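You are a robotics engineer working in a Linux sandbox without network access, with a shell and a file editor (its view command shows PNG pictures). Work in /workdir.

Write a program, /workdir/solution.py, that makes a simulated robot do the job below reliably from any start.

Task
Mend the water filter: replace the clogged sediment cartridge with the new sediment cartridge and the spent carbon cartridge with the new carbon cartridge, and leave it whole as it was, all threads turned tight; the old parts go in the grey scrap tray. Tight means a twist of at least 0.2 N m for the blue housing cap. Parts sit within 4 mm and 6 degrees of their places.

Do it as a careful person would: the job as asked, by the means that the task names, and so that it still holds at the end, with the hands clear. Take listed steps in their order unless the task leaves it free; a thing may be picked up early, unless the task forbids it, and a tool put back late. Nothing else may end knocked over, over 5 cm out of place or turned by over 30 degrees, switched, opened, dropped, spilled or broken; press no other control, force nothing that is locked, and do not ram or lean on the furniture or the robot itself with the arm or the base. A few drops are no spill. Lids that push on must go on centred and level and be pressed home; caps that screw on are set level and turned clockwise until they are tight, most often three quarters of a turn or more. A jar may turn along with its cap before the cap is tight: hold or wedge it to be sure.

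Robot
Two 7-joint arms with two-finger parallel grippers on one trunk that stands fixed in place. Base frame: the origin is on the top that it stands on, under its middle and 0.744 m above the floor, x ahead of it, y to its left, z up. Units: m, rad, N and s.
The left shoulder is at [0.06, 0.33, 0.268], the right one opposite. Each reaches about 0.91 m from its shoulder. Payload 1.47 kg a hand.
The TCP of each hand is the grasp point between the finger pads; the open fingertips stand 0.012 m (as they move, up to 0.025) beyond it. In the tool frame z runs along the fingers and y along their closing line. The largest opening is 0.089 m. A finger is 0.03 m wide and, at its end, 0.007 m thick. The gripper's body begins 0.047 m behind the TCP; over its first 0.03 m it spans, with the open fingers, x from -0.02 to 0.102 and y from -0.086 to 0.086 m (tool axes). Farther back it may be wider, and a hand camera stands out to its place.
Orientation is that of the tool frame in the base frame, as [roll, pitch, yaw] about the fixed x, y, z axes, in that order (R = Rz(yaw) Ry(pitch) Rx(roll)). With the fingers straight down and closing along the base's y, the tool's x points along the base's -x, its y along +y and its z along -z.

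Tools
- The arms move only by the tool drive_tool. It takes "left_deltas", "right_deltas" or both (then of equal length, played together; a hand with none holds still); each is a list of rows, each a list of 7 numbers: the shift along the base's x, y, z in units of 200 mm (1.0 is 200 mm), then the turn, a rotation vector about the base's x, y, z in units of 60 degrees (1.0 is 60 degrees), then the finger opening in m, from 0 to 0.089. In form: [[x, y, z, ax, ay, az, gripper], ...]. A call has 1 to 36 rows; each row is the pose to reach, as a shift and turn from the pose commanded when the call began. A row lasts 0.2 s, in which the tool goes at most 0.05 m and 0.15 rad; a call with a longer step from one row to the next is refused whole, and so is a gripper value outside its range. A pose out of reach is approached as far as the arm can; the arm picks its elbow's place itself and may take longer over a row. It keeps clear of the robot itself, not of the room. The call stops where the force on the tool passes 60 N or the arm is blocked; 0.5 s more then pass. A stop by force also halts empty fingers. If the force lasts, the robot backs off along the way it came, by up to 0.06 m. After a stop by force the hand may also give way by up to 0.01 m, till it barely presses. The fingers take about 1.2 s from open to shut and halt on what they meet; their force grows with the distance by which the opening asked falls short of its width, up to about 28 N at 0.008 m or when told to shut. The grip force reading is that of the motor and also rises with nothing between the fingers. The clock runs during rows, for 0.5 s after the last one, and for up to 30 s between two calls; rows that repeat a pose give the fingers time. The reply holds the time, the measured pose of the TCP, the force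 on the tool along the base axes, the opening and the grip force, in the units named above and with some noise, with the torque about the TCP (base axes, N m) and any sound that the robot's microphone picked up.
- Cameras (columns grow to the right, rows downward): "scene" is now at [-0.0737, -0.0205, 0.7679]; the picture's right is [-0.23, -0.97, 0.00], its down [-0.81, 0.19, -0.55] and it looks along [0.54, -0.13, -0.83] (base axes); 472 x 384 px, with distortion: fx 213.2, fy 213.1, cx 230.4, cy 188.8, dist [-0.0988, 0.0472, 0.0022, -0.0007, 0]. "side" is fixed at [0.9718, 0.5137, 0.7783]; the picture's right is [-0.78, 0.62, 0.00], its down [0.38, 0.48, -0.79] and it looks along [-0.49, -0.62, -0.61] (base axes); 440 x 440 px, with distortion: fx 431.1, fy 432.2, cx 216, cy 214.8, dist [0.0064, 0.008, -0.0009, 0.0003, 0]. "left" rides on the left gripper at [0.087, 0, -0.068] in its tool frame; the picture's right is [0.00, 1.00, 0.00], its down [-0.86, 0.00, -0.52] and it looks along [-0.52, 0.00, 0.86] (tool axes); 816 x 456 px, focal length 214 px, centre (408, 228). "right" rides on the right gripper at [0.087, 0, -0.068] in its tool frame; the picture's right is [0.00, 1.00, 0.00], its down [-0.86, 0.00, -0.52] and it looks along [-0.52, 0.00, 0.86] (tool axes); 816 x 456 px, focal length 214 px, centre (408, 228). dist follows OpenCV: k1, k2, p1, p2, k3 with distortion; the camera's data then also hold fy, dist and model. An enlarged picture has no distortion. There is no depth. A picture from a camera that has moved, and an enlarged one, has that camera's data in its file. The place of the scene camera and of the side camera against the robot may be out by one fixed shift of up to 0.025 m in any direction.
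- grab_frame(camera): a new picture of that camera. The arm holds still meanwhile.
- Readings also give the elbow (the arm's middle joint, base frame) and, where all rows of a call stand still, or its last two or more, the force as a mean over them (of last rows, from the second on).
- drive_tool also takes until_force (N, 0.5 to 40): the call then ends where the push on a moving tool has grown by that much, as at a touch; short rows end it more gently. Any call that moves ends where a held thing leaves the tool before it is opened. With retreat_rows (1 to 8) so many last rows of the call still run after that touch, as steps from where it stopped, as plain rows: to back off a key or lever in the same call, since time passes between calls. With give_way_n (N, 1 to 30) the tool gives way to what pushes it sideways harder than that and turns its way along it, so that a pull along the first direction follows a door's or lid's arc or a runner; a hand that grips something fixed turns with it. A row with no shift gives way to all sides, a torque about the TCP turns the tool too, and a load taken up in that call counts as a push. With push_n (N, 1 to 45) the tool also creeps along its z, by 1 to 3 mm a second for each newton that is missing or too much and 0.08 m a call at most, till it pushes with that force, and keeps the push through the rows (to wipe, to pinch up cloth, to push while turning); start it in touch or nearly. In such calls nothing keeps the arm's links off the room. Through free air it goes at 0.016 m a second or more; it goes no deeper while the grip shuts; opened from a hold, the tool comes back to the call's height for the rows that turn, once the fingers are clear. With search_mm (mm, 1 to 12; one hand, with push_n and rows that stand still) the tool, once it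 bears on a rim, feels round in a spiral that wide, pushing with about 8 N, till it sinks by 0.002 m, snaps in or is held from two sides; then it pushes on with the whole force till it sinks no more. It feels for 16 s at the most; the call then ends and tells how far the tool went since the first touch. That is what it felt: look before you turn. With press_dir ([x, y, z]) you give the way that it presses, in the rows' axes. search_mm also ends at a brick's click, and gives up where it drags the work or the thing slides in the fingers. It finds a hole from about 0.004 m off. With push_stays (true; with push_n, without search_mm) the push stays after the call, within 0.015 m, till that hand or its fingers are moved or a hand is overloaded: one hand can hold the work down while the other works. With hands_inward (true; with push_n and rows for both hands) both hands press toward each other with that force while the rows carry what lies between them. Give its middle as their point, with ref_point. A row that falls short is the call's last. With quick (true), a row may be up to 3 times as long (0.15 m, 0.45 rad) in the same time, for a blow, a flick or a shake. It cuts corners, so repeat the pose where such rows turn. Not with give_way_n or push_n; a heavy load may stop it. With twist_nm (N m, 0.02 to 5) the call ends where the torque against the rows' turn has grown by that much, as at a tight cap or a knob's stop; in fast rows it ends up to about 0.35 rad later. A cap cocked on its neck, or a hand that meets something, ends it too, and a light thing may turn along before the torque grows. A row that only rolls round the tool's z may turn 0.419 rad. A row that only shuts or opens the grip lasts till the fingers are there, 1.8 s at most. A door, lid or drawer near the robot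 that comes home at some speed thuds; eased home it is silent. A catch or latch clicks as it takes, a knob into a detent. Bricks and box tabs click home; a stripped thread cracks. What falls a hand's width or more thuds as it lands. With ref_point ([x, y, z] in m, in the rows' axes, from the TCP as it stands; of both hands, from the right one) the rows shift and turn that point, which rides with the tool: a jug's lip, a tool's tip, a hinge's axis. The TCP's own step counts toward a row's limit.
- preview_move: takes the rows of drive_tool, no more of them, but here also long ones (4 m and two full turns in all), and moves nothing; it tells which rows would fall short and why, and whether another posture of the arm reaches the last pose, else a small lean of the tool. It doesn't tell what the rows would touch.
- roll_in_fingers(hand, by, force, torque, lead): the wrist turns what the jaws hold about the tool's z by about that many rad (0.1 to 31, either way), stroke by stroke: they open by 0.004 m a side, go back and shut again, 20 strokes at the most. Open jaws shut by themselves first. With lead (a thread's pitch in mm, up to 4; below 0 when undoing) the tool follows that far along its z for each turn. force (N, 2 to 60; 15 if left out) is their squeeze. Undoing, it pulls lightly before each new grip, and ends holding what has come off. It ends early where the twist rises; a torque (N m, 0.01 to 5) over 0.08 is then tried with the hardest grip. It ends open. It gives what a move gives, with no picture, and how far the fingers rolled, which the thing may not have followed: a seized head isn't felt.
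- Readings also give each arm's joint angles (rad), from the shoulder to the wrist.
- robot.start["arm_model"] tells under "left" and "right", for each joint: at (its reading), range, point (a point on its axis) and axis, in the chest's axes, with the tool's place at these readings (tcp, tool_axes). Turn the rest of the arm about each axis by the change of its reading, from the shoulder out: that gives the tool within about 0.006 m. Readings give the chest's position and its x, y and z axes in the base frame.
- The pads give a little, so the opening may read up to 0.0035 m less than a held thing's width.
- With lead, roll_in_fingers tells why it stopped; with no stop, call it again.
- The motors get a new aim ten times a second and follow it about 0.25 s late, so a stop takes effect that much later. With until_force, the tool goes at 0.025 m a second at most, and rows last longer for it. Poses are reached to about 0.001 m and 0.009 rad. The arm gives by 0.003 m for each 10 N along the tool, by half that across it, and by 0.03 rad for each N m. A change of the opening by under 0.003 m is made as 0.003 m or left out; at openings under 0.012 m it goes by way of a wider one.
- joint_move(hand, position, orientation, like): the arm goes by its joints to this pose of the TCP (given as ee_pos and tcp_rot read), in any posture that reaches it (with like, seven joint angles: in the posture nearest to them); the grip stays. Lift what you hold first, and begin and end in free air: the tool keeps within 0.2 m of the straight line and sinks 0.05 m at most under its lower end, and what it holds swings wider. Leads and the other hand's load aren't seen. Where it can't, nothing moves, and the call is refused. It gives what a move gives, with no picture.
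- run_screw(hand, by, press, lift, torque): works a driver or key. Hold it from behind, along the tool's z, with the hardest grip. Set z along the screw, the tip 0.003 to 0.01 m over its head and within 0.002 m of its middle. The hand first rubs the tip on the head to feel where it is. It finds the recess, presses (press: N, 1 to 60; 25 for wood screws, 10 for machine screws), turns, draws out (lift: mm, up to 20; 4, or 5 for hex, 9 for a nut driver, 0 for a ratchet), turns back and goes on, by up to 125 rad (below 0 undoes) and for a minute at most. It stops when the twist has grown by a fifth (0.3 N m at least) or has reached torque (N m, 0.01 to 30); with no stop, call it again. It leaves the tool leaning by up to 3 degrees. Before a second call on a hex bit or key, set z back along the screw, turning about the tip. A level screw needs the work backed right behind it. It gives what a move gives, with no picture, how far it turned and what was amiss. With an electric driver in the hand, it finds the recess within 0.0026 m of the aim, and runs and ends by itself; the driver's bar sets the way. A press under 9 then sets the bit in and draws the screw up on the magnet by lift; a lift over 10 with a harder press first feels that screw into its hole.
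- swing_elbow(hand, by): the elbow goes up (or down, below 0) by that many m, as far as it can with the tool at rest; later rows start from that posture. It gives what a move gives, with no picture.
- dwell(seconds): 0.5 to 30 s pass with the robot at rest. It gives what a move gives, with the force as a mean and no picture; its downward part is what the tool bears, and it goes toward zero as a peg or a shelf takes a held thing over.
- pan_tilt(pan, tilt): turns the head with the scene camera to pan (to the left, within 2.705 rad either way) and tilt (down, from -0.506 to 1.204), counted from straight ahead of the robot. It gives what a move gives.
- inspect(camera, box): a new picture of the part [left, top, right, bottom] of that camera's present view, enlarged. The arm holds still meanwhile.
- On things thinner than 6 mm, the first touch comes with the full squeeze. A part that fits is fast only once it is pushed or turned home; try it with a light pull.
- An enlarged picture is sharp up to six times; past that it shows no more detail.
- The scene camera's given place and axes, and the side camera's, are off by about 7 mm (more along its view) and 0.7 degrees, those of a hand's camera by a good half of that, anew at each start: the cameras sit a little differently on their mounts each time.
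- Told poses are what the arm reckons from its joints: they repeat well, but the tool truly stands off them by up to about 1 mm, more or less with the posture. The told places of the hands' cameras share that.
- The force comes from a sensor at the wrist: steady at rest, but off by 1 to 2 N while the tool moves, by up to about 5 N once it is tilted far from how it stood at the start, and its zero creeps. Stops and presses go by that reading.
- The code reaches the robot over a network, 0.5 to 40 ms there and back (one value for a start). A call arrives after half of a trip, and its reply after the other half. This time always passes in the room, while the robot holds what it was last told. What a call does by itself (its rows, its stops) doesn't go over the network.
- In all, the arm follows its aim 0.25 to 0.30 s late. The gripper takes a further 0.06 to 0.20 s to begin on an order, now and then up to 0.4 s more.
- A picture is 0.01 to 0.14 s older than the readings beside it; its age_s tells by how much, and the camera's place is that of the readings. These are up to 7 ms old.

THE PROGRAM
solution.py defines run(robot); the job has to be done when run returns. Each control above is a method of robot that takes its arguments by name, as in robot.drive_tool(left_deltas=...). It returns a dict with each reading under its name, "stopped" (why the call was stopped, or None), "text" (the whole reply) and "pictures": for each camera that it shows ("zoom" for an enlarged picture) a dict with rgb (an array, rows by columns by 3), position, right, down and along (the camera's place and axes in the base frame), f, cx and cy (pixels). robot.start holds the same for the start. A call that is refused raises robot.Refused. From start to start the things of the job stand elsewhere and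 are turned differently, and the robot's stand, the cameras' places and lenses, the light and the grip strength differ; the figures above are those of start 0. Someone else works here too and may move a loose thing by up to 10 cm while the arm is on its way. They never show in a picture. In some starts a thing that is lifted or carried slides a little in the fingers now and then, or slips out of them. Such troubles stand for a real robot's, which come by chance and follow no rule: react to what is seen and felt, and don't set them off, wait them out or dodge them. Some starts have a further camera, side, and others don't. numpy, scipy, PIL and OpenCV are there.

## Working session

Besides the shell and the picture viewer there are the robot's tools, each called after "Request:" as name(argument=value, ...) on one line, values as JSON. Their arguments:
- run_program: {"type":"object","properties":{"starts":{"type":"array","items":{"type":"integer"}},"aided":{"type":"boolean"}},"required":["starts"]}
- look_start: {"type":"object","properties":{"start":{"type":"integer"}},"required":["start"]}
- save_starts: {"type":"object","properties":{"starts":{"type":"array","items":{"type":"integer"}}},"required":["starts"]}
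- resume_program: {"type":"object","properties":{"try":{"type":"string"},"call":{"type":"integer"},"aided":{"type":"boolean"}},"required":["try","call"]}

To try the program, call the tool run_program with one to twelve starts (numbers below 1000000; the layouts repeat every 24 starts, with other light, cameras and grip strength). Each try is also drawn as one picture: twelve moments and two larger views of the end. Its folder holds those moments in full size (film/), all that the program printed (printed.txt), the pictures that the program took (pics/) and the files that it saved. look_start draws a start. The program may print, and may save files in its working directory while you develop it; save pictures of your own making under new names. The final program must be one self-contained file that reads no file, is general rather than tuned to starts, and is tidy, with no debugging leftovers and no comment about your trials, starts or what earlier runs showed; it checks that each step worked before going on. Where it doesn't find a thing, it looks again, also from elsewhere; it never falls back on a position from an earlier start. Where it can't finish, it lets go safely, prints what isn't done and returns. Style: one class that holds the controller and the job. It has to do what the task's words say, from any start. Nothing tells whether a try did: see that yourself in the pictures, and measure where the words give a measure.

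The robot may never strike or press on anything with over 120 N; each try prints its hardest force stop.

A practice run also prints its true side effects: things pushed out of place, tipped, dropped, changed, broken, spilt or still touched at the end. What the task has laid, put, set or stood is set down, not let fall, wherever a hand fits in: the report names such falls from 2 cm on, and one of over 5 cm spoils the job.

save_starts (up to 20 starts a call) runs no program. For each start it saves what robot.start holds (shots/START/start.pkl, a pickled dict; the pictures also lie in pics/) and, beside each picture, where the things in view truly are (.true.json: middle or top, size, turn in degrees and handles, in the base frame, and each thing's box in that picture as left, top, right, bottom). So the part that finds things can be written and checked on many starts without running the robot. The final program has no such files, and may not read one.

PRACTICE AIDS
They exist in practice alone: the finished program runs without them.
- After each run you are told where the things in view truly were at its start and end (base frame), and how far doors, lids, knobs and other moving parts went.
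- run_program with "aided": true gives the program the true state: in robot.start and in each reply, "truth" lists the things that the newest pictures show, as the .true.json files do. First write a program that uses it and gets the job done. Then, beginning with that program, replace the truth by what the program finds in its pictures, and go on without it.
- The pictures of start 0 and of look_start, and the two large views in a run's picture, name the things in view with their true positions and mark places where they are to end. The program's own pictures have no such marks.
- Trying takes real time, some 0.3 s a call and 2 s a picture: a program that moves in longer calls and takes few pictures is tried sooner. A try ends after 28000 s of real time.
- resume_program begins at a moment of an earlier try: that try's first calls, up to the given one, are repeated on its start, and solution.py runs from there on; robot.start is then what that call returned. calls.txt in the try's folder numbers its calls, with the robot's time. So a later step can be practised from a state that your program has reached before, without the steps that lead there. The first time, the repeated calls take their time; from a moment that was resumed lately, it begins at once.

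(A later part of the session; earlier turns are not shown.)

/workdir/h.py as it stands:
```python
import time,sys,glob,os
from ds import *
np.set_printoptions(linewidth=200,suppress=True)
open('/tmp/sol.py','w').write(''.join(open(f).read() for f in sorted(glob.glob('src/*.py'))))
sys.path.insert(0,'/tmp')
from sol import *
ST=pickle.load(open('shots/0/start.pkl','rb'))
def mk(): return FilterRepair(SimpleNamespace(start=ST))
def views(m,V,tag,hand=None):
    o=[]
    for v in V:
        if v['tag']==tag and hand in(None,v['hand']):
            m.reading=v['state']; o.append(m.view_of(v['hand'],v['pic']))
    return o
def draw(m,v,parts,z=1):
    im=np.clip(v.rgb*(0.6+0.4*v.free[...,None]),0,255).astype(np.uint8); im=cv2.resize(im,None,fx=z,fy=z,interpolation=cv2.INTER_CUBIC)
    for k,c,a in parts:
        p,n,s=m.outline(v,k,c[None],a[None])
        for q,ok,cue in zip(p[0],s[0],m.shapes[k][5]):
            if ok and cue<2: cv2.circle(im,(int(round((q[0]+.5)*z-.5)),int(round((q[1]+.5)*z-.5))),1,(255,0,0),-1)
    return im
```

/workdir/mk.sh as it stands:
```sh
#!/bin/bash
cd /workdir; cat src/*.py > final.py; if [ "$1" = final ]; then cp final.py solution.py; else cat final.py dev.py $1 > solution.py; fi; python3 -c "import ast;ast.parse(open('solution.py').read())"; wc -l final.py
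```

```bash
cd /workdir && cat src/70_job.py; ls src; cat dev_tail.py 2>/dev/null | head -120
```

```text
    # ------------------------------------------------------------------ where parts can go

    def goal(self, part, foot, cost, axis=UP):
        return SimpleNamespace(centre=foot + self.underside(part, axis) * UP, axis=axis, slot=None, cost=cost)

    def table_goals(self, part, hands, toward):
        """Places to stand a part on. A cap may be tipped onto its rim, or from its knob onto its side."""
        ways, around = [(0.0, UP)], heading(np.arange(6) * np.pi / 3)
        if part.kind == "cap" and part.axis[2] < -0.8:
            ways = [(0.0, axis) for axis in unit(around - 0.55 * UP)]
        elif part.kind == "cap" and part.axis[2] < 0.3:
            ways += [(0.5, axis) for axis in unit(UP + 0.35 * around)]
        return [self.goal(part, spot, cost + extra, axis)
                for spot, cost in self.free_spots(part, hands, toward) for extra, axis in ways]

    def tray_goals(self, part):
        goals = []
        for x, y in itertools.product((-0.045, 0.0, 0.045), (-0.075, -0.045, 0.045, 0.075)):
            foot = self.tray.centre + self.tray.frame @ [x, y, 0.004 - self.tray.half[2]]
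            room = self.clearance(foot + 0.02 * UP, part)
            if room > self.size(part)[1] + 0.015:
                goals.append(self.goal(part, foot, 30 * max(0.07 - room, 0)))
        return goals

    def slot_goals(self, part, slot):
        return [SimpleNamespace(centre=self.seat(part, slot), axis=UP, slot=slot, cost=0.0)]

    @staticmethod
    def nearest_hand(point):
        return min(SHOULDER, key=lambda hand: np.linalg.norm((point - SHOULDER[hand])[:2]))

    def take(self, part, goals_for):
        """Picks a part up so that it can go to one of its goals, standing it elsewhere first if need be."""
        for _ in range(5):
            if part.slot is None:
                views = self.locate(part)
            if part.slot is not None:
                views = self.look_at_filter(part.slot)
            goals = goals_for(part)
            plan = self.plan(part, goals) if part.axis[2] > 0.99 else None
            if plan:
                return self.pick(plan, views)
            self.restand(part, views, goals[0].centre if goals else part.centre)
        raise RuntimeError(f"the {part.name} cannot be held the right way")

    def restand(self, part, views, toward):
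        """Stands a part on a free spot, if possible one that suits the hand nearest to a point."""
        first = self.nearest_hand(part.centre)
        for hands, near in (([first, self.nearest_hand(toward)], (toward + part.centre) / 2), ([first], part.centre)):
            goals = self.table_goals(part, hands, near)
            plan = self.plan(part, goals)
            if plan:
                self.pick(plan, views)
                return self.set_down(lambda _: goals)
        raise RuntimeError(f"no hand can grip the {part.name} where it is")

    # ------------------------------------------------------------------ threads

    def roll(self):
        return to_polar(self.hand, self.aim[self.hand])[5]

    def knob_pose(self, cap, roll):
        """The hold on the knob of a cap that is on its housing, and the tool pose for it at a roll."""
        hold = self.hold_of(cap, 0.0, KNOB_BITE * self.scale)
        x, y, _ = cap.centre - SHOULDER[self.hand]
        tool = turn((np.arctan2(y, x) + roll) * UP) @ FINGERS_DOWN
        return hold, (cap.centre - tool @ hold.centre, tool)

    def grip_knob(self, cap, roll):
        """Goes to a cap that is on its housing and grips its knob."""
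        if np.linalg.norm((cap.centre - SHOULDER[self.hand])[:2]) > 0.645:
            self.use(self.nearest_hand(cap.centre))
        views, before = self.look_at_filter(cap.slot), cap.centre
        self.travel(self.stand_off(self.knob_pose(cap, roll)[1], 0.04))
        if not self.refit_filter(views + [self.snapshot()]) or np.linalg.norm(cap.centre - before) > 0.03:
            raise RuntimeError("the filter is not where it was")
        hold, pose = self.knob_pose(cap, roll)
        self.opening[self.hand] = hold.width + 0.018
        self.close_on(hold, pose)
        return hold

    def regrip(self, cap, roll):
        """Lets the knob go, turns the wrist back to the given roll and grips the knob again."""
        hold, (position, tool) = self.knob_pose(cap, self.roll())
        self.grip(hold.width + 0.016)
        if self.move(position, tool, step=0.003, until_force=4):
            self.shift(0.004 * UP)
        self.spin(roll - self.roll(), 0.38)
        self.shut(hold)

    def comes_away(self):
        """Pulls lightly on the gripped cap and tells whether it follows."""
        position = self.measured()[0]
        if self.shift(0.004 * UP, step=0.001, until_force=4) or self.measured()[0][2] < position[2] + 0.0025:
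            self.move(position)
            return False
        return True

    def turn_cap(self, cap, angle, step, **options):
        """Turns the gripped cap anticlockwise along its thread. Tells whether it was stopped."""
        start = self.roll()
        stopped = self.spin(angle, step, THREAD_LEAD, **options)
        rise = cap.centre[2] + (self.roll() - start) * THREAD_LEAD - self.seat(cap, cap.slot)[2]
        cap.centre = self.seat(cap, cap.slot) + np.clip(rise, 0, THREAD_DEPTH) * UP
        return stopped

    def unscrew(self, cap):
        """Unscrews a cap, stroke by stroke, and lifts it off."""
        hold = self.grip_knob(cap, -STROKE)
        self.turn_cap(cap, 0.3, 0.04)
        for _ in range(5):
            self.turn_cap(cap, STROKE - self.roll(), 0.14)
            if self.comes_away():
                return self.lift(hold)
            self.regrip(cap, -STROKE)
        raise RuntimeError(f"the {cap.name} does not come off")

    def screw(self, cap):
        """Turns the gripped cap clockwise, stroke by stroke, until it is tight."""
        for _ in range(6):
            if self.turn_cap(cap, -STROKE - self.roll(), 0.13, twist_nm=0.25) and self.tighten():
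                return
            if self.roll() < 0.5 - STROKE:
                self.regrip(cap, STROKE)
        raise RuntimeError(f"the {cap.name} does not come tight")

    def tighten(self):
        """Winds the twist up in small steps, until it is firm or the whole filter turns along with it.

        Tells whether the cap then bears a tight twist.
        """
        for _ in range(20):
            self.spin(-0.01, 0.005)
            if self.sensed("wrist_torque")[2] > FIRM:
                break
        return self.sensed("wrist_torque")[2] > TIGHT

    # ------------------------------------------------------------------ the job

    def prepare(self, slot):
        part = self.new[slot]
        views = self.locate(part)
        if part.axis[2] < 0.99:
            self.restand(part, views, self.seat(part, slot))

    def open_housing(self, slot):
        cap = self.caps[slot]
        views = self.locate(cap) if cap.slot is None else None
        if cap.slot is not None:
            self.unscrew(cap)
            self.set_down(lambda _: self.table_goals(cap, [self.hand], self.seat(cap, slot)))
        elif cap.axis[2] < 0.99 or cap.centre[2] > self.table + 0.055:
            self.restand(cap, views, self.seat(cap, slot))

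    def scrap_old(self, slot):
        part = self.old[slot]
        if part.slot is None:
            self.look_at_tray()
        self.take(part, self.tray_goals)
        self.set_down(self.tray_goals)
        self.look_at_tray()
        if not self.in_tray(part):
            raise RuntimeError(f"the {part.name} is not in the tray")

    def insert_new(self, slot):
        part = self.new[slot]
        self.take(part, lambda _: self.slot_goals(part, slot))
        self.let_go(self.set_in(slot))
        part.centre, part.axis = self.seat(part, slot), UP
        if not self.in_sight(part):
            raise RuntimeError(f"the {part.name} does not show in its housing")
        part.slot = slot

    def close_housing(self, slot):
        cap = self.caps[slot]
        if cap.slot is None:
            self.take(cap, lambda _: self.slot_goals(cap, slot))
            self.set_in(slot, THREAD_DEPTH)
            cap.centre, cap.axis, cap.slot, self.held = self.seat(cap, slot) + THREAD_DEPTH * UP, UP, slot, None
            self.regrip(cap, STROKE)
        else:
            self.grip_knob(cap, STROKE)
        self.screw(cap)
        self.let_go(self.sensed("width") + 0.018)
        self.look_at_filter(slot)
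        if abs(cap.centre[2] - self.seat(cap, slot)[2]) > 0.003:
            raise RuntimeError(f"the {cap.name} is tight but not down")

    def recover(self):
        """After a mishap: sets down what is still held, and draws the open hand clear."""
        hold = self.held
        if hold and self.sensed("width") > hold.width - 0.012:
            position, tool = self.measured()
            foot = (position + tool @ hold.centre)[2] - self.underside(hold.part, tool @ hold.axis)
            at_filter = any(np.linalg.norm((position - self.on_filter(slot, 0))[:2]) < 0.04 for slot in range(3))
            self.shift(np.clip(self.table + (0.175 if at_filter else 0.06) - foot, 0.005, 0.12) * UP, step=0.015)
            return self.set_down(lambda part: self.table_goals(part, [self.hand], position))
        self.let_go(max(self.sensed("width") + 0.016, 0.06))
        if hold:
            hold.part.centre[2], hold.part.axis = self.table + 0.04, UP
            self.reading = self.robot.dwell(seconds=3)
        return self.unwind()

    def attempt(self, step, slot, tries=6):
        """Does a step, recovering and trying again where it goes wrong. Tells whether it worked."""
        for _ in range(tries):
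            if self.succeeds(step, slot):
                return True
            if not any(self.succeeds(remedy) for remedy in (self.recover, self.recover, self.abandon)):
                break
        return False

    def succeeds(self, action, *arguments):
        try:
            action(*arguments)
        except (RuntimeError, self.robot.Refused) as trouble:
            print(f"Trouble: {trouble}.")
            return False
        return True

    def abandon(self):
        """The last resort: lowers a load where it is until it bears, and lets it go."""
        if self.held:
            self.shift(-0.3 * UP, step=0.01, until_force=4)
        self.let_go(self.sensed("width") + 0.016)

    def work(self):
        self.survey()
        for slot in range(2):
            self.attempt(self.prepare, slot, 2)
        for slot in range(2):
            for step in (self.open_housing, self.scrap_old, self.insert_new, self.close_housing):
                if not self.attempt(step, slot):
                    print("FAILED", step.__name__, slot)
                    return
        self.sweep(REST)
        print("DONE")


def run(robot):
    FilterRepair(robot).work()
00_head.py
10_motion.py
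20_model.py
30_vision.py
40_find.py
50_look.py
60_handle.py
70_job.py
```

```bash
cd /workdir && ./mk.sh && cat dev.py && cat ed.py rp.py
```

```text
1524 final.py


# ---- dev hooks
import time as _time, pickle as _pickle, traceback as _tb
np.set_printoptions(linewidth=200, suppress=True, precision=4)
def _fmt(x):
    if isinstance(x, SimpleNamespace):
        d = vars(x)
        if 'name' in d: return f"<{x.name} {None if x.centre is None else np.round(x.centre,4)} {np.round(x.axis,2)}>"
        if 'rgb' in d: return 'V'
        if 'width' in d: return f"hold({np.round(x.centre,4)},{np.round(x.axis,3)})"
        if 'grasp' in d: return f"plan({_fmt(x.hold)} open {x.opening:.3f} {_fmt(x.grasp)})"
        if 'cost' in d: return f"goal{np.round(x.centre,3)}"
        if 'half' in d: return f"solid{np.round(x.centre,3)}"
        return 'NS'
    if isinstance(x, (list, tuple)):
        return '[' + ','.join(_fmt(y) for y in x[:3]) + (f'..{len(x)}' if len(x) > 3 else '') + ']'
    if isinstance(x, np.ndarray): return str(np.round(x, 4)) if x.size < 7 else ('z' + str(np.round(x[:, 2], 2)) if x.shape == (3, 3) else 'A')
    if isinstance(x, (float, np.floating)): return '%.4f' % x
    if callable(x): return getattr(x, '__name__', 'f')
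    return str(x)
class _Rob:
    def __init__(s, r): s.r = r; s.start = r.start; s.Refused = r.Refused; s.n = 0; s.V = []; s.job = None; s.T = {}
    def __getattr__(s, name):
        def f(**kw):
            assert s.n < 900 and s.job.reading['time_s'] < 2200
            rep = getattr(s.r, name)(**kw); s.n += 1; h = s.job.hand; pad = ' ' * s.job._d
            if name == 'preview_move':
                if 'every row is in reach' not in rep: print(pad + f'#{s.n} preview', rep['text'][:260].replace('\n', ' '))
            elif 'time_s' in rep:
                o = {k: v for k, v in kw.items() if 'deltas' not in k}
                extra = [l for l in rep['text'].split('\n') if not l.startswith(('left', 'right', 'time_s', 'chest', 'head pan', 'stopped in'))]
                print(pad + f"#{s.n} . {h[0]} t{rep['time_s']} p{rep[h+'_ee_pos']} psi{to_polar(h,(np.array(rep[h+'_ee_pos']),Rotation.from_euler('xyz',rep[h+'_tcp_rot']).as_matrix()))[5]:.3f} F{rep[h+'_ft_force']} T{rep[h+'_wrist_torque']} q5={rep[h+'_joint angles'][4]:.1f} w{rep[h+'_width']} g{rep[h+'_grasp_force']} ez{rep[h+'_elbow'][2]:.2f}", o or '', 'STOP ' + rep['stopped'][:110] if rep['stopped'] else '', extra[1:] or '')
            elif name == 'grab_frame':
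                p = rep['pictures'][h]; d = {k: v for k, v in p.items() if k != 'rgb'}; d['png'] = cv2.imencode('.jpg', p['rgb'], [1, 96])[1]
                j = s.job
                st = {k: getattr(j, k) for k in ('mount', 'scale', 'table', 'filter', 'tray', 'parts', 'held', 'hand')}
                s.V.append(dict(n=s.n, tag='x', hand=h, pic=d, state={k: v for k, v in j.reading.items() if k not in ('pictures', 'text', 'truth')}, truth=rep.get('truth'), job=_pickle.dumps(st)))
                o = []
                for t in rep.get('truth') or []:
                    if 'centre' in t:
                        key = (t['name'], tuple(t['centre']), t['tilt'])
                        if not any(k[0] == key[0] and np.abs(np.subtract(k[1], key[1])).max() < 0.0015 and abs(k[2] - key[2]) < 2 for k in s.T):
                            s.T[key] = 1; o.append(f"{t['name'][:12]}{t['centre']}y{t['yaw']:.0f}t{t['tilt']}")
                print(pad + f'#{s.n} pic', 'TRUE ' + ' '.join(o) if o else '')
            return rep
        return f
def _wrap(name):
    g = getattr(FilterRepair, name)
    def f(self, *a, **k):
        big = name in _BIG
        if big: print(' ' * self._d + f'> {name}', *map(_fmt, a))
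        self._d += 1; t = _time.process_time()
        try: r = g(self, *a, **k)
        except RuntimeError as e:
            if not hasattr(e, 'told'): print(' ' * self._d + f'!! {name}: {e}'); e.told = 1
            raise
        finally: self._d -= 1
        if not big: print(' ' * self._d + f'= {name}', *[_fmt(x) for x in a if not isinstance(x, list)], '->', _fmt(r), f'{self.filter}' if 'filter' in name else '', f's{self.scale:.3f} z{self.table:.4f}' if name == 'calibrate' else '', '(%.1fs)' % (_time.process_time() - t))
        return r
    f.__name__ = name
    setattr(FilterRepair, name, f)
_BIG = 'survey locate take restand unscrew screw open_housing scrap_old insert_new close_housing pick set_down recover nudge prepare inspect tighten unwind'.split()
for _n in _BIG + 'calibrate orient_filter find_tray search polish refit_filter plan slide_of lower comes_away carry_to in_slot score_of'.split():
    if hasattr(FilterRepair, _n): _wrap(_n)
def run(robot):
    import sys
    out = sys.stdout; sys.stdout = open('log.txt', 'w')
    r = _Rob(robot); j = r.job = FilterRepair(r); j._d = 0; t = _time.time()
    try: (_exp if '_exp' in globals() else FilterRepair.work)(j)
    except Exception: print('EXC', _tb.format_exc()[-900:])
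    _pickle.dump((r.V, dict(leaflet=j.leaflet, plain=j.plain)), open('data.pkl', 'wb'))
    sys.stdout.close(); sys.stdout = out
    print(''.join(l[:110].rstrip() + ' | ' for l in open('log.txt') if l.startswith(('Trouble', 'FAILED', 'DONE', 'EXC', 'Not ', 'The ')))[-700:], 'sim', j.reading['time_s'], 'wall %.0f' % (_time.time() - t))
def sub(f,*pairs):
    f='/workdir/src/'+[x for x in __import__('os').listdir('/workdir/src') if x.startswith(f)][0]
    s=open(f).read()
    for a,b in zip(pairs[::2],pairs[1::2]):
        assert s.count(a)==1,(s.count(a),a)
        s=s.replace(a,b)
    open(f,'w').write(s)
def meth(f,name,new):
    import re
    f='/workdir/src/'+[x for x in __import__('os').listdir('/workdir/src') if x.startswith(f)][0]
    s=open(f).read(); a=s.index('    def '+name+'(')
    m=re.search(r'\n\n(    def |    @|    # ---|\ndef |\Z)',s[a:]); b=a+m.start()+2
    open(f,'w').write(s[:a]+(new.strip('\n')+'\n\n' if new else '')+s[b:])
from h import *
def run_of(s,r=None):
    d=sorted(glob.glob(f'runs/{r or "*"}_start{s}'))[-1]
    V,M=pickle.load(open(d+'/data.pkl','rb'))
    return {v['n']:v for v in V},M
def rgb(v):
    if 'rgb' not in v['pic']: v['pic']['rgb']=cv2.imdecode(v['pic']['png'],1)
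    return v['pic']['rgb']
def job(V,M,n):
    m=mk(); v=V[n]; rgb(v)
    for k,x in {**pickle.loads(v['job']),**M}.items(): setattr(m,k,x)
    m.caps,m.new,m.old=m.parts[:3],m.parts[3:5],m.parts[5:]
    m.reading=v['state']; m.aim={h:m.measured(h) for h in SHOULDER}
    return m
def view(m,V,n):
    v=V[n]; rgb(v); r=m.reading; m.reading=v['state']; o=m.view_of(v['hand'],v['pic']); m.reading=r; return o
def lab(im,t):
    im=im.copy(); cv2.putText(im,str(t),(4,18),0,0.6,(255,255,0),2); return im
if __name__=='__main__':
    s=sys.argv[1]; V,M=run_of(*s.split('@'))
    tile([lab(rgb(V[int(n)]),n) for n in sys.argv[4:]],int(sys.argv[2]),'v/a.png',float(sys.argv[3]))
```

Request:
run_program(starts=[0,1,2,3,5,6,7,9,10,11,12,19], aided=true)

```text
start 0: the program ran to its end; ended at 703 s after 401 calls; force stops 0; side effects: none; picture: runs/015_start0/film.png
truly, at the start (base frame, m): three stage water filter middle [0.454, -0.224, 0.057], turned 2.0 degrees; new sediment cartridge middle [0.141, -0.199, 0.066], turned 45.0 degrees; new carbon cartridge middle [0.182, -0.122, 0.066], turned 56.0 degrees; resin cartridge middle [0.533, -0.233, 0.087], turned 2.0 degrees; blue housing cap middle [0.364, -0.238, 0.141], turned 2.0 degrees; blue housing cap middle [0.449, -0.236, 0.141], turned 2.0 degrees; blue housing cap middle [0.533, -0.233, 0.141], turned 2.0 degrees; clogged sediment cartridge middle [0.364, -0.238, 0.087], turned 2.0 degrees; spent carbon cartridge middle [0.449, -0.236, 0.087], turned 2.0 degrees; filter scrap top [0.763, -0.177, 0.0], turned -9.0 degrees; water filter leaflet middle [0.505, 0.115, 0.072], turned 51.0 degrees; cartridge board middle [0.204, -0.217, 0.001], turned 1.0 degrees
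truly, at the end (base frame, m): three stage water filter middle [0.454, -0.224, 0.057], turned 2.0 degrees; new sediment cartridge middle [0.363, -0.239, 0.087], turned 152.0 degrees; new carbon cartridge middle [0.449, -0.236, 0.087], turned -109.0 degrees; resin cartridge middle [0.533, -0.233, 0.087], turned 2.0 degrees; blue housing cap middle [0.364, -0.238, 0.141], turned 131.0 degrees; blue housing cap middle [0.448, -0.236, 0.141], turned 133.0 degrees; blue housing cap middle [0.533, -0.234, 0.141], turned 2.0 degrees; clogged sediment cartridge middle [0.748, -0.221, 0.06], turned 2.0 degrees; spent carbon cartridge middle [0.765, -0.131, 0.06], turned 22.0 degrees; filter scrap top [0.763, -0.177, 0.0], turned -9.0 degrees
DONE |  sim 703.2 wall 973

start 1: the program ran to its end; ended at 734 s after 411 calls; force stops 0; side effects: none; picture: runs/015_start1/film.png
truly, at the start (base frame, m): three stage water filter middle [0.557, 0.001, 0.057], turned 104.0 degrees; new sediment cartridge middle [0.454, -0.44, 0.014], turned -7.0 degrees; new carbon cartridge middle [0.564, -0.341, 0.067], turned 157.0 degrees; resin cartridge middle [0.548, 0.088, 0.09], turned 104.0 degrees; blue housing cap middle [0.593, -0.092, 0.151], turned -123.0 degrees; blue housing cap middle [0.57, -0.002, 0.152], turned -19.0 degrees; blue housing cap middle [0.548, 0.088, 0.149], turned 104.0 degrees; clogged sediment cartridge middle [0.593, -0.092, 0.09], turned 104.0 degrees; spent carbon cartridge middle [0.57, -0.002, 0.09], turned 104.0 degrees; filter scrap top [0.535, 0.349, -0.006], turned 67.0 degrees; water filter leaflet middle [0.182, 0.001, 0.123], turned 90.0 degrees
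truly, at the end (base frame, m): three stage water filter middle [0.557, 0.001, 0.057], turned 104.0 degrees; new sediment cartridge middle [0.593, -0.092, 0.09], turned -152.0 degrees; new carbon cartridge middle [0.571, -0.002, 0.09], turned -109.0 degrees; resin cartridge middle [0.548, 0.088, 0.09], turned 104.0 degrees; blue housing cap middle [0.593, -0.092, 0.149], turned 178.0 degrees; blue housing cap middle [0.57, -0.002, 0.149], turned 9.0 degrees; blue housing cap middle [0.548, 0.088, 0.149], turned 104.0 degrees; clogged sediment cartridge middle [0.573, 0.329, 0.06], turned 164.0 degrees; spent carbon cartridge middle [0.49, 0.365, 0.06], turned 164.0 degrees; filter scrap top [0.535, 0.349, -0.006], turned 67.0 degrees
DONE |  sim 734.0 wall 964

start 2: the program ran to its end; ended at 643 s after 365 calls; force stops 0; side effects: none; picture: runs/015_start2/film.png
truly, at the start (base frame, m): three stage water filter middle [0.616, 0.029, 0.057], turned 85.0 degrees; new sediment cartridge middle [0.591, -0.412, 0.017], turned 1.0 degrees; new carbon cartridge middle [0.592, -0.155, 0.034], turned 173.0 degrees; resin cartridge middle [0.634, 0.108, 0.088], turned 85.0 degrees; blue housing cap middle [0.62, -0.065, 0.143], turned 85.0 degrees; blue housing cap middle [0.627, 0.022, 0.144], turned 166.0 degrees; blue housing cap middle [0.634, 0.108, 0.143], turned 85.0 degrees; clogged sediment cartridge middle [0.62, -0.065, 0.088], turned 85.0 degrees; spent carbon cartridge middle [0.627, 0.022, 0.088], turned 85.0 degrees; filter scrap top [0.545, 0.332, -0.001], turned 104.0 degrees; cartridge board middle [0.581, -0.278, 0.0], turned 93.0 degrees; water filter leaflet middle [0.181, 0.042, 0.128], turned 87.0 degrees
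truly, at the end (base frame, m): three stage water filter middle [0.529, -0.117, 0.062], turned 148.0 degrees; new sediment cartridge middle [0.613, -0.154, 0.095], turned 136.0 degrees; new carbon cartridge middle [0.402, -0.248, 0.018], turned -33.0 degrees; resin cartridge middle [0.468, -0.062, 0.09], turned 161.0 degrees; blue housing cap middle [0.614, -0.151, 0.15], turned 0.0 degrees; blue housing cap middle [0.541, -0.106, 0.148], turned -129.0 degrees; blue housing cap middle [0.467, -0.061, 0.145], turned 148.0 degrees; clogged sediment cartridge middle [0.495, 0.321, 0.061], turned 160.0 degrees; spent carbon cartridge middle [0.539, -0.108, 0.092], turned 160.0 degrees; filter scrap top [0.545, 0.332, -0.001], turned 104.0 degrees; cartridge board middle [0.569, -0.287, 0.0], turned 91.0 degrees; water filter leaflet middle [0.181, 0.042, 0.128], turned 87.0 degrees
Trouble: the fingers missed the sediment housing's cap. | Trouble: no hand can grip the sediment housing's cap where it is. | Trouble: the fingers missed the sediment housing's cap. | Trouble: the fingers missed the sediment housing's cap. | Trouble: the filter was not found again. | Trouble: the sediment housing's cap is tight but not down. | FAILED close_housing 0 |  sim 643.0 wall 859

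start 3: the program ran to its end; ended at 818 s after 427 calls; force stops 0; side effects: none; picture: runs/015_start3/film.png
truly, at the start (base frame, m): three stage water filter middle [0.584, -0.052, 0.061], turned 80.0 degrees; new sediment cartridge middle [0.575, -0.228, 0.063], turned 85.0 degrees; new carbon cartridge middle [0.645, -0.399, 0.07], turned 145.0 degrees; resin cartridge middle [0.611, 0.03, 0.093], turned 80.0 degrees; blue housing cap middle [0.579, -0.15, 0.151], turned 80.0 degrees; blue housing cap middle [0.595, -0.06, 0.153], turned -85.0 degrees; blue housing cap middle [0.611, 0.03, 0.151], turned 80.0 degrees; clogged sediment cartridge middle [0.579, -0.15, 0.093], turned 80.0 degrees; spent carbon cartridge middle [0.595, -0.06, 0.093], turned 80.0 degrees; filter scrap top [0.508, 0.239, -0.001], turned 100.0 degrees; water filter leaflet middle [0.195, -0.023, 0.128], turned 88.0 degrees
truly, at the end (base frame, m): three stage water filter middle [0.584, -0.052, 0.061], turned 80.0 degrees; new sediment cartridge middle [0.441, -0.175, 0.06], turned -154.0 degrees; new carbon cartridge middle [0.645, -0.398, 0.07], turned 145.0 degrees; resin cartridge middle [0.611, 0.029, 0.093], turned 80.0 degrees; blue housing cap middle [0.535, -0.32, 0.042], turned -101.0 degrees; blue housing cap middle [0.595, -0.06, 0.153], turned -85.0 degrees; blue housing cap middle [0.611, 0.029, 0.151], turned 80.0 degrees; clogged sediment cartridge middle [0.459, 0.226, 0.064], turned 109.0 degrees; spent carbon cartridge middle [0.595, -0.06, 0.093], turned 80.0 degrees; filter scrap top [0.508, 0.239, -0.001], turned 100.0 degrees; cartridge board middle [0.564, -0.328, 0.0], turned 89.0 degrees; water filter leaflet middle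 [0.195, -0.023, 0.128], turned 88.0 degrees
Trouble: the new sediment cartridge does not go home. | Trouble: the new sediment cartridge slipped out of the fingers. | Trouble: the new sediment cartridge does not go home. | Trouble: the new sediment cartridge does not go home. | Trouble: the new sediment cartridge does not go home. | Trouble: the new sediment cartridge does not go home. | Trouble: the new sediment cartridge does not go home. | FAILED insert_new 0 |  sim 818.2 wall 1126

start 5: the program ran to its end; ended at 851 s after 514 calls; force stops 0; side effects: none; picture: runs/015_start5/film.png
truly, at the start (base frame, m): three stage water filter middle [0.578, -0.077, 0.06], turned 70.0 degrees; new sediment cartridge middle [0.601, -0.551, 0.021], turned -5.0 degrees; new carbon cartridge middle [0.573, -0.271, 0.059], turned 108.0 degrees; resin cartridge middle [0.615, -0.007, 0.09], turned 70.0 degrees; blue housing cap middle [0.559, -0.165, 0.145], turned -160.0 degrees; blue housing cap middle [0.587, -0.086, 0.144], turned 167.0 degrees; blue housing cap middle [0.615, -0.007, 0.143], turned 70.0 degrees; clogged sediment cartridge middle [0.559, -0.165, 0.09], turned 70.0 degrees; spent carbon cartridge middle [0.587, -0.086, 0.09], turned 70.0 degrees; filter scrap top [0.593, 0.194, 0.004], turned 79.0 degrees; water filter leaflet middle [0.217, -0.052, 0.133], turned 82.0 degrees; cartridge board middle [0.518, -0.401, 0.005], turned 86.0 degrees; grey scrap tray middle [0.593, 0.194, 0.018], turned 79.0 degrees
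truly, at the end (base frame, m): three stage water filter middle [0.589, -0.07, 0.06], turned 52.0 degrees; new sediment cartridge middle [0.543, -0.146, 0.09], turned -132.0 degrees; new carbon cartridge middle [0.595, -0.08, 0.09], turned 107.0 degrees; resin cartridge middle [0.647, -0.016, 0.09], turned 52.0 degrees; blue housing cap middle [0.543, -0.147, 0.143], turned 35.0 degrees; blue housing cap middle [0.595, -0.082, 0.143], turned -175.0 degrees; blue housing cap middle [0.647, -0.016, 0.143], turned 52.0 degrees; clogged sediment cartridge middle [0.546, 0.201, 0.063], turned 87.0 degrees; spent carbon cartridge middle [0.632, 0.187, 0.063], turned 143.0 degrees; filter scrap top [0.593, 0.194, 0.004], turned 79.0 degrees
Trouble: the fingers missed the sediment housing's cap. | Trouble: the fingers missed the sediment housing's cap. | Trouble: no hand can grip the sediment housing's cap where it is. | Trouble: the carbon housing's cap is tight but not down. | Trouble: the carbon housing's cap is tight but not down. | DONE |  sim 851.2 wall 1113

start 6: the program ran to its end; ended at 751 s after 407 calls; force stops 0; side effects: none; picture: runs/015_start6/film.png
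truly, at the start (base frame, m): three stage water filter middle [0.582, -0.011, 0.059], turned 55.0 degrees; new sediment cartridge middle [0.34, -0.453, 0.021], turned 166.0 degrees; new carbon cartridge middle [0.607, -0.257, 0.058], turned 113.0 degrees; resin cartridge middle [0.636, 0.045, 0.088], turned 55.0 degrees; blue housing cap middle [0.541, -0.09, 0.141], turned 161.0 degrees; blue housing cap middle [0.588, -0.022, 0.141], turned 84.0 degrees; blue housing cap middle [0.636, 0.045, 0.14], turned 55.0 degrees; clogged sediment cartridge middle [0.541, -0.09, 0.088], turned 55.0 degrees; spent carbon cartridge middle [0.588, -0.022, 0.088], turned 55.0 degrees; filter scrap top [0.522, 0.275, 0.003], turned 91.0 degrees; water filter leaflet middle [0.186, 0.006, 0.132], turned 85.0 degrees; cartridge board middle [0.5, -0.327, 0.004], turned 77.0 degrees; grey scrap tray middle [0.522, 0.275, 0.018], turned 91.0 degrees
truly, at the end (base frame, m): three stage water filter middle [0.582, -0.011, 0.059], turned 55.0 degrees; new sediment cartridge middle [0.542, -0.088, 0.088], turned -42.0 degrees; new carbon cartridge middle [0.589, -0.023, 0.088], turned 173.0 degrees; resin cartridge middle [0.636, 0.045, 0.088], turned 55.0 degrees; blue housing cap middle [0.541, -0.09, 0.14], turned 122.0 degrees; blue housing cap middle [0.588, -0.022, 0.14], turned 36.0 degrees; blue housing cap middle [0.636, 0.045, 0.14], turned 55.0 degrees; clogged sediment cartridge middle [0.563, 0.272, 0.062], turned 160.0 degrees; spent carbon cartridge middle [0.471, 0.272, 0.062], turned 54.0 degrees; filter scrap top [0.522, 0.275, 0.003], turned 91.0 degrees
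DONE |  sim 750.7 wall 967

start 7: the program ran to its end; ended at 348 s after 255 calls; force stops 0; side effects: none; picture: runs/015_start7/film.png
truly, at the start (base frame, m): three stage water filter middle [0.598, 0.004, 0.058], turned 100.0 degrees; new sediment cartridge middle [0.397, -0.463, 0.018], turned 176.0 degrees; new carbon cartridge middle [0.51, -0.494, 0.018], turned 175.0 degrees; resin cartridge middle [0.595, 0.084, 0.088], turned 100.0 degrees; blue housing cap middle [0.624, -0.083, 0.142], turned 100.0 degrees; blue housing cap middle [0.61, 0.0, 0.143], turned -135.0 degrees; blue housing cap middle [0.595, 0.084, 0.142], turned 100.0 degrees; clogged sediment cartridge middle [0.624, -0.083, 0.088], turned 100.0 degrees; spent carbon cartridge middle [0.61, 0.0, 0.088], turned 100.0 degrees; filter scrap top [0.579, 0.29, 0.001], turned 91.0 degrees; water filter leaflet middle [0.175, 0.048, 0.129], turned 80.0 degrees; grey scrap tray middle [0.579, 0.29, 0.015], turned 91.0 degrees
truly, at the end (base frame, m): three stage water filter middle [0.598, 0.004, 0.058], turned 100.0 degrees; new sediment cartridge middle [0.499, -0.309, 0.067], turned -11.0 degrees; new carbon cartridge middle [0.405, -0.116, 0.057], turned 139.0 degrees; resin cartridge middle [0.595, 0.084, 0.088], turned 100.0 degrees; blue housing cap middle [0.441, -0.01, 0.031], turned 121.0 degrees; blue housing cap middle [0.61, 0.0, 0.143], turned -135.0 degrees; blue housing cap middle [0.595, 0.084, 0.142], turned 100.0 degrees; clogged sediment cartridge middle [0.393, 0.112, 0.057], turned 160.0 degrees; spent carbon cartridge middle [0.61, 0.0, 0.088], turned 100.0 degrees; filter scrap top [0.579, 0.29, 0.001], turned 91.0 degrees; water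 filter leaflet middle [0.213, 0.041, 0.129], turned 82.0 degrees; grey scrap tray middle [0.579, 0.29, 0.015], turned 91.0 degrees
Trouble: the arm was stopped: stopped in row 8 (right hand): the arm was blocked (forearm on something outside | Trouble: the clogged sediment cartridge did not come to rest where it should. | Trouble: the arm fell short of its aim. | Trouble: the hand's camera cannot get a view. | Trouble: the hand's camera cannot get a view. | Trouble: the hand's camera cannot get a view. | Trouble: the hand's camera cannot get a view. | Trouble: the hand's camera cannot get a view. | FAILED scrap_old 0 |  sim 348.1 wall 591

start 9: the program ran to its end; ended at 768 s after 409 calls; force stops 0; side effects: none; picture: runs/015_start9/film.png
truly, at the start (base frame, m): three stage water filter middle [0.606, 0.032, 0.052], turned 52.0 degrees; new sediment cartridge middle [0.586, -0.282, 0.06], turned 53.0 degrees; new carbon cartridge middle [0.495, -0.323, 0.051], turned 1.0 degrees; resin cartridge middle [0.663, 0.086, 0.081], turned 52.0 degrees; blue housing cap middle [0.56, -0.046, 0.135], turned 52.0 degrees; blue housing cap middle [0.612, 0.02, 0.135], turned 110.0 degrees; blue housing cap middle [0.663, 0.086, 0.135], turned 52.0 degrees; clogged sediment cartridge middle [0.56, -0.046, 0.081], turned 52.0 degrees; spent carbon cartridge middle [0.612, 0.02, 0.081], turned 52.0 degrees; filter scrap top [0.576, 0.342, -0.005], turned 90.0 degrees; water filter leaflet middle [0.226, 0.092, 0.124], turned 83.0 degrees; cartridge board middle [0.511, -0.233, -0.004], turned 74.0 degrees
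truly, at the end (base frame, m): three stage water filter middle [0.607, 0.031, 0.052], turned 52.0 degrees; new sediment cartridge middle [0.562, -0.045, 0.081], turned -37.0 degrees; new carbon cartridge middle [0.613, 0.019, 0.081], turned 47.0 degrees; resin cartridge middle [0.664, 0.086, 0.081], turned 53.0 degrees; blue housing cap middle [0.561, -0.047, 0.135], turned -167.0 degrees; blue housing cap middle [0.613, 0.019, 0.135], turned -135.0 degrees; blue housing cap middle [0.664, 0.086, 0.135], turned 52.0 degrees; clogged sediment cartridge middle [0.53, 0.338, 0.055], turned 157.0 degrees; spent carbon cartridge middle [0.622, 0.344, 0.055], turned 8.0 degrees; filter scrap top [0.576, 0.342, -0.005], turned 90.0 degrees
Trouble: the sediment housing's cap is tight but not down. | Trouble: the sediment housing's cap is tight but not down. | DONE |  sim 767.6 wall 982

start 10: the program ran to its end; ended at 762 s after 418 calls; force stops 0; side effects: none; picture: runs/015_start10/film.png
truly, at the start (base frame, m): three stage water filter middle [0.612, -0.057, 0.063], turned 112.0 degrees; new sediment cartridge middle [0.433, -0.393, 0.062], turned -124.0 degrees; new carbon cartridge middle [0.653, -0.23, 0.047], turned -143.0 degrees; resin cartridge middle [0.593, 0.023, 0.093], turned 112.0 degrees; blue housing cap middle [0.659, -0.139, 0.151], turned -130.0 degrees; blue housing cap middle [0.626, -0.058, 0.15], turned 168.0 degrees; blue housing cap middle [0.593, 0.023, 0.149], turned 112.0 degrees; clogged sediment cartridge middle [0.659, -0.14, 0.093], turned 112.0 degrees; spent carbon cartridge middle [0.626, -0.058, 0.093], turned 112.0 degrees; filter scrap top [0.496, 0.222, 0.003], turned 90.0 degrees; water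 filter leaflet middle [0.21, -0.068, 0.132], turned 92.0 degrees; grey scrap tray middle [0.496, 0.222, 0.017], turned 90.0 degrees
truly, at the end (base frame, m): three stage water filter middle [0.613, -0.057, 0.063], turned 112.0 degrees; new sediment cartridge middle [0.658, -0.137, 0.093], turned -148.0 degrees; new carbon cartridge middle [0.627, -0.056, 0.093], turned 124.0 degrees; resin cartridge middle [0.593, 0.023, 0.093], turned 112.0 degrees; blue housing cap middle [0.659, -0.14, 0.149], turned 135.0 degrees; blue housing cap middle [0.626, -0.058, 0.149], turned 158.0 degrees; blue housing cap middle [0.593, 0.023, 0.149], turned 112.0 degrees; clogged sediment cartridge middle [0.447, 0.223, 0.066], turned 112.0 degrees; spent carbon cartridge middle [0.537, 0.223, 0.066], turned 67.0 degrees; filter scrap top [0.496, 0.222, 0.003], turned 90.0 degrees
Trouble: the fingers met something on the way to the new carbon cartridge. | DONE |  sim 761.6 wall 978

start 11: the program ran to its end; ended at 927 s after 611 calls; force stops 0; side effects: none; picture: runs/015_start11/film.png
truly, at the start (base frame, m): three stage water filter middle [0.6, 0.049, 0.061], turned 97.0 degrees; new sediment cartridge middle [0.552, -0.219, 0.07], turned 22.0 degrees; new carbon cartridge middle [0.501, -0.093, 0.06], turned -90.0 degrees; resin cartridge middle [0.603, 0.134, 0.093], turned 97.0 degrees; blue housing cap middle [0.623, -0.046, 0.152], turned -108.0 degrees; blue housing cap middle [0.613, 0.044, 0.151], turned 97.0 degrees; blue housing cap middle [0.603, 0.134, 0.151], turned 97.0 degrees; clogged sediment cartridge middle [0.623, -0.046, 0.093], turned 97.0 degrees; spent carbon cartridge middle [0.613, 0.044, 0.093], turned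 97.0 degrees; filter scrap top [0.51, 0.321, 0.0], turned 107.0 degrees; water filter leaflet middle [0.179, -0.004, 0.129], turned 101.0 degrees; grey scrap tray middle [0.51, 0.321, 0.014], turned 107.0 degrees
truly, at the end (base frame, m): three stage water filter middle [0.509, 0.117, 0.061], turned 54.0 degrees; new sediment cartridge middle [0.617, -0.003, 0.02], turned -8.0 degrees; new carbon cartridge middle [0.495, -0.094, 0.06], turned -85.0 degrees; resin cartridge middle [0.568, 0.175, 0.093], turned 54.0 degrees; blue housing cap middle [0.353, 0.066, 0.032], turned 2.0 degrees; blue housing cap middle [0.515, 0.104, 0.151], turned 54.0 degrees; blue housing cap middle [0.568, 0.177, 0.151], turned 54.0 degrees; clogged sediment cartridge middle [0.457, 0.344, 0.064], turned -156.0 degrees; spent carbon cartridge middle [0.515, 0.102, 0.093], turned 55.0 degrees; filter scrap top [0.504, 0.352, 0.0], turned 107.0 degrees; grey scrap tray middle [0.504, 0.352, 0.014], turned 107.0 degrees
ut of the fingers. | Trouble: the clogged sediment cartridge did not come to rest where it should. | Trouble: the clogged sediment cartridge did not come to rest where it should. | Trouble: the clogged sediment cartridge did not come to rest where it should. | Trouble: the new sediment cartridge slipped out of the fingers. | Trouble: no hand can grip the new sediment cartridge where it is. | Trouble: no hand can grip the new sediment cartridge where it is. | Trouble: no hand can grip the new sediment cartridge where it is. | Trouble: no hand can grip the new sediment cartridge where it is. | Trouble: the fingers met something on the way to the new sediment cartridge. | FAILED insert_new 0 |  sim 927.0 wall 1171

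start 12: the program ran to its end; ended at 764 s after 432 calls; force stops 0; side effects: none; picture: runs/015_start12/film.png
truly, at the start (base frame, m): three stage water filter middle [0.628, 0.024, 0.058], turned 77.0 degrees; new sediment cartridge middle [0.427, 0.055, 0.057], turned 99.0 degrees; new carbon cartridge middle [0.478, -0.451, 0.019], turned -5.0 degrees; resin cartridge middle [0.656, 0.098, 0.087], turned 77.0 degrees; blue housing cap middle [0.62, -0.066, 0.141], turned 77.0 degrees; blue housing cap middle [0.638, 0.016, 0.141], turned 77.0 degrees; blue housing cap middle [0.656, 0.098, 0.141], turned 77.0 degrees; clogged sediment cartridge middle [0.62, -0.066, 0.087], turned 77.0 degrees; spent carbon cartridge middle [0.638, 0.016, 0.087], turned 77.0 degrees; filter scrap top [0.576, 0.298, 0.001], turned 90.0 degrees; water filter leaflet middle [0.178, 0.049, 0.13], turned 84.0 degrees; grey scrap tray middle [0.576, 0.298, 0.013], turned 90.0 degrees; cartridge board middle [0.502, -0.288, 0.002], turned 86.0 degrees
truly, at the end (base frame, m): three stage water filter middle [0.628, 0.024, 0.058], turned 77.0 degrees; new sediment cartridge middle [0.619, -0.066, 0.087], turned -20.0 degrees; new carbon cartridge middle [0.638, 0.015, 0.087], turned -27.0 degrees; resin cartridge middle [0.656, 0.098, 0.087], turned 77.0 degrees; blue housing cap middle [0.619, -0.066, 0.141], turned 138.0 degrees; blue housing cap middle [0.638, 0.016, 0.141], turned 122.0 degrees; blue housing cap middle [0.656, 0.098, 0.141], turned 77.0 degrees; clogged sediment cartridge middle [0.531, 0.292, 0.06], turned 107.0 degrees; spent carbon cartridge middle [0.616, 0.298, 0.06], turned 167.0 degrees; filter scrap top [0.576, 0.298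, 0.001], turned 90.0 degrees
Trouble: the fingers missed the sediment housing's cap. | DONE |  sim 763.9 wall 1007

start 19: the program ran to its end; ended at 704 s after 397 calls; force stops 0; side effects: none; picture: runs/015_start19/film.png
truly, at the start (base frame, m): three stage water filter middle [0.631, 0.064, 0.06], turned 98.0 degrees; new sediment cartridge middle [0.598, -0.368, 0.021], turned 178.0 degrees; new carbon cartridge middle [0.348, -0.249, 0.021], turned -89.0 degrees; resin cartridge middle [0.632, 0.142, 0.089], turned 98.0 degrees; blue housing cap middle [0.655, -0.023, 0.143], turned 141.0 degrees; blue housing cap middle [0.643, 0.06, 0.143], turned -150.0 degrees; blue housing cap middle [0.632, 0.142, 0.142], turned 98.0 degrees; clogged sediment cartridge middle [0.655, -0.023, 0.089], turned 98.0 degrees; spent carbon cartridge middle [0.643, 0.06, 0.089], turned 98.0 degrees; filter scrap top [0.559, 0.359, 0.004], turned 81.0 degrees; grey scrap tray middle [0.559, 0.359, 0.018], turned 81.0 degrees; water filter leaflet middle [0.21, 0.083, 0.132], turned 85.0 degrees; cartridge board middle [0.551, -0.208, 0.005], turned 90.0 degrees
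truly, at the end (base frame, m): three stage water filter middle [0.631, 0.064, 0.06], turned 98.0 degrees; new sediment cartridge middle [0.655, -0.023, 0.089], turned 27.0 degrees; new carbon cartridge middle [0.643, 0.059, 0.089], turned 48.0 degrees; resin cartridge middle [0.632, 0.142, 0.089], turned 98.0 degrees; blue housing cap middle [0.655, -0.023, 0.142], turned 81.0 degrees; blue housing cap middle [0.643, 0.059, 0.142], turned 143.0 degrees; blue housing cap middle [0.632, 0.142, 0.142], turned 98.0 degrees; clogged sediment cartridge middle [0.596, 0.345, 0.063], turned 158.0 degrees; spent carbon cartridge middle [0.508, 0.357, 0.063], turned 173.0 degrees; filter scrap top [0.559, 0.359, 0.004], turned 81.0 degrees
Trouble: the sediment housing's cap is tight but not down. | DONE |  sim 703.5 wall 946
```

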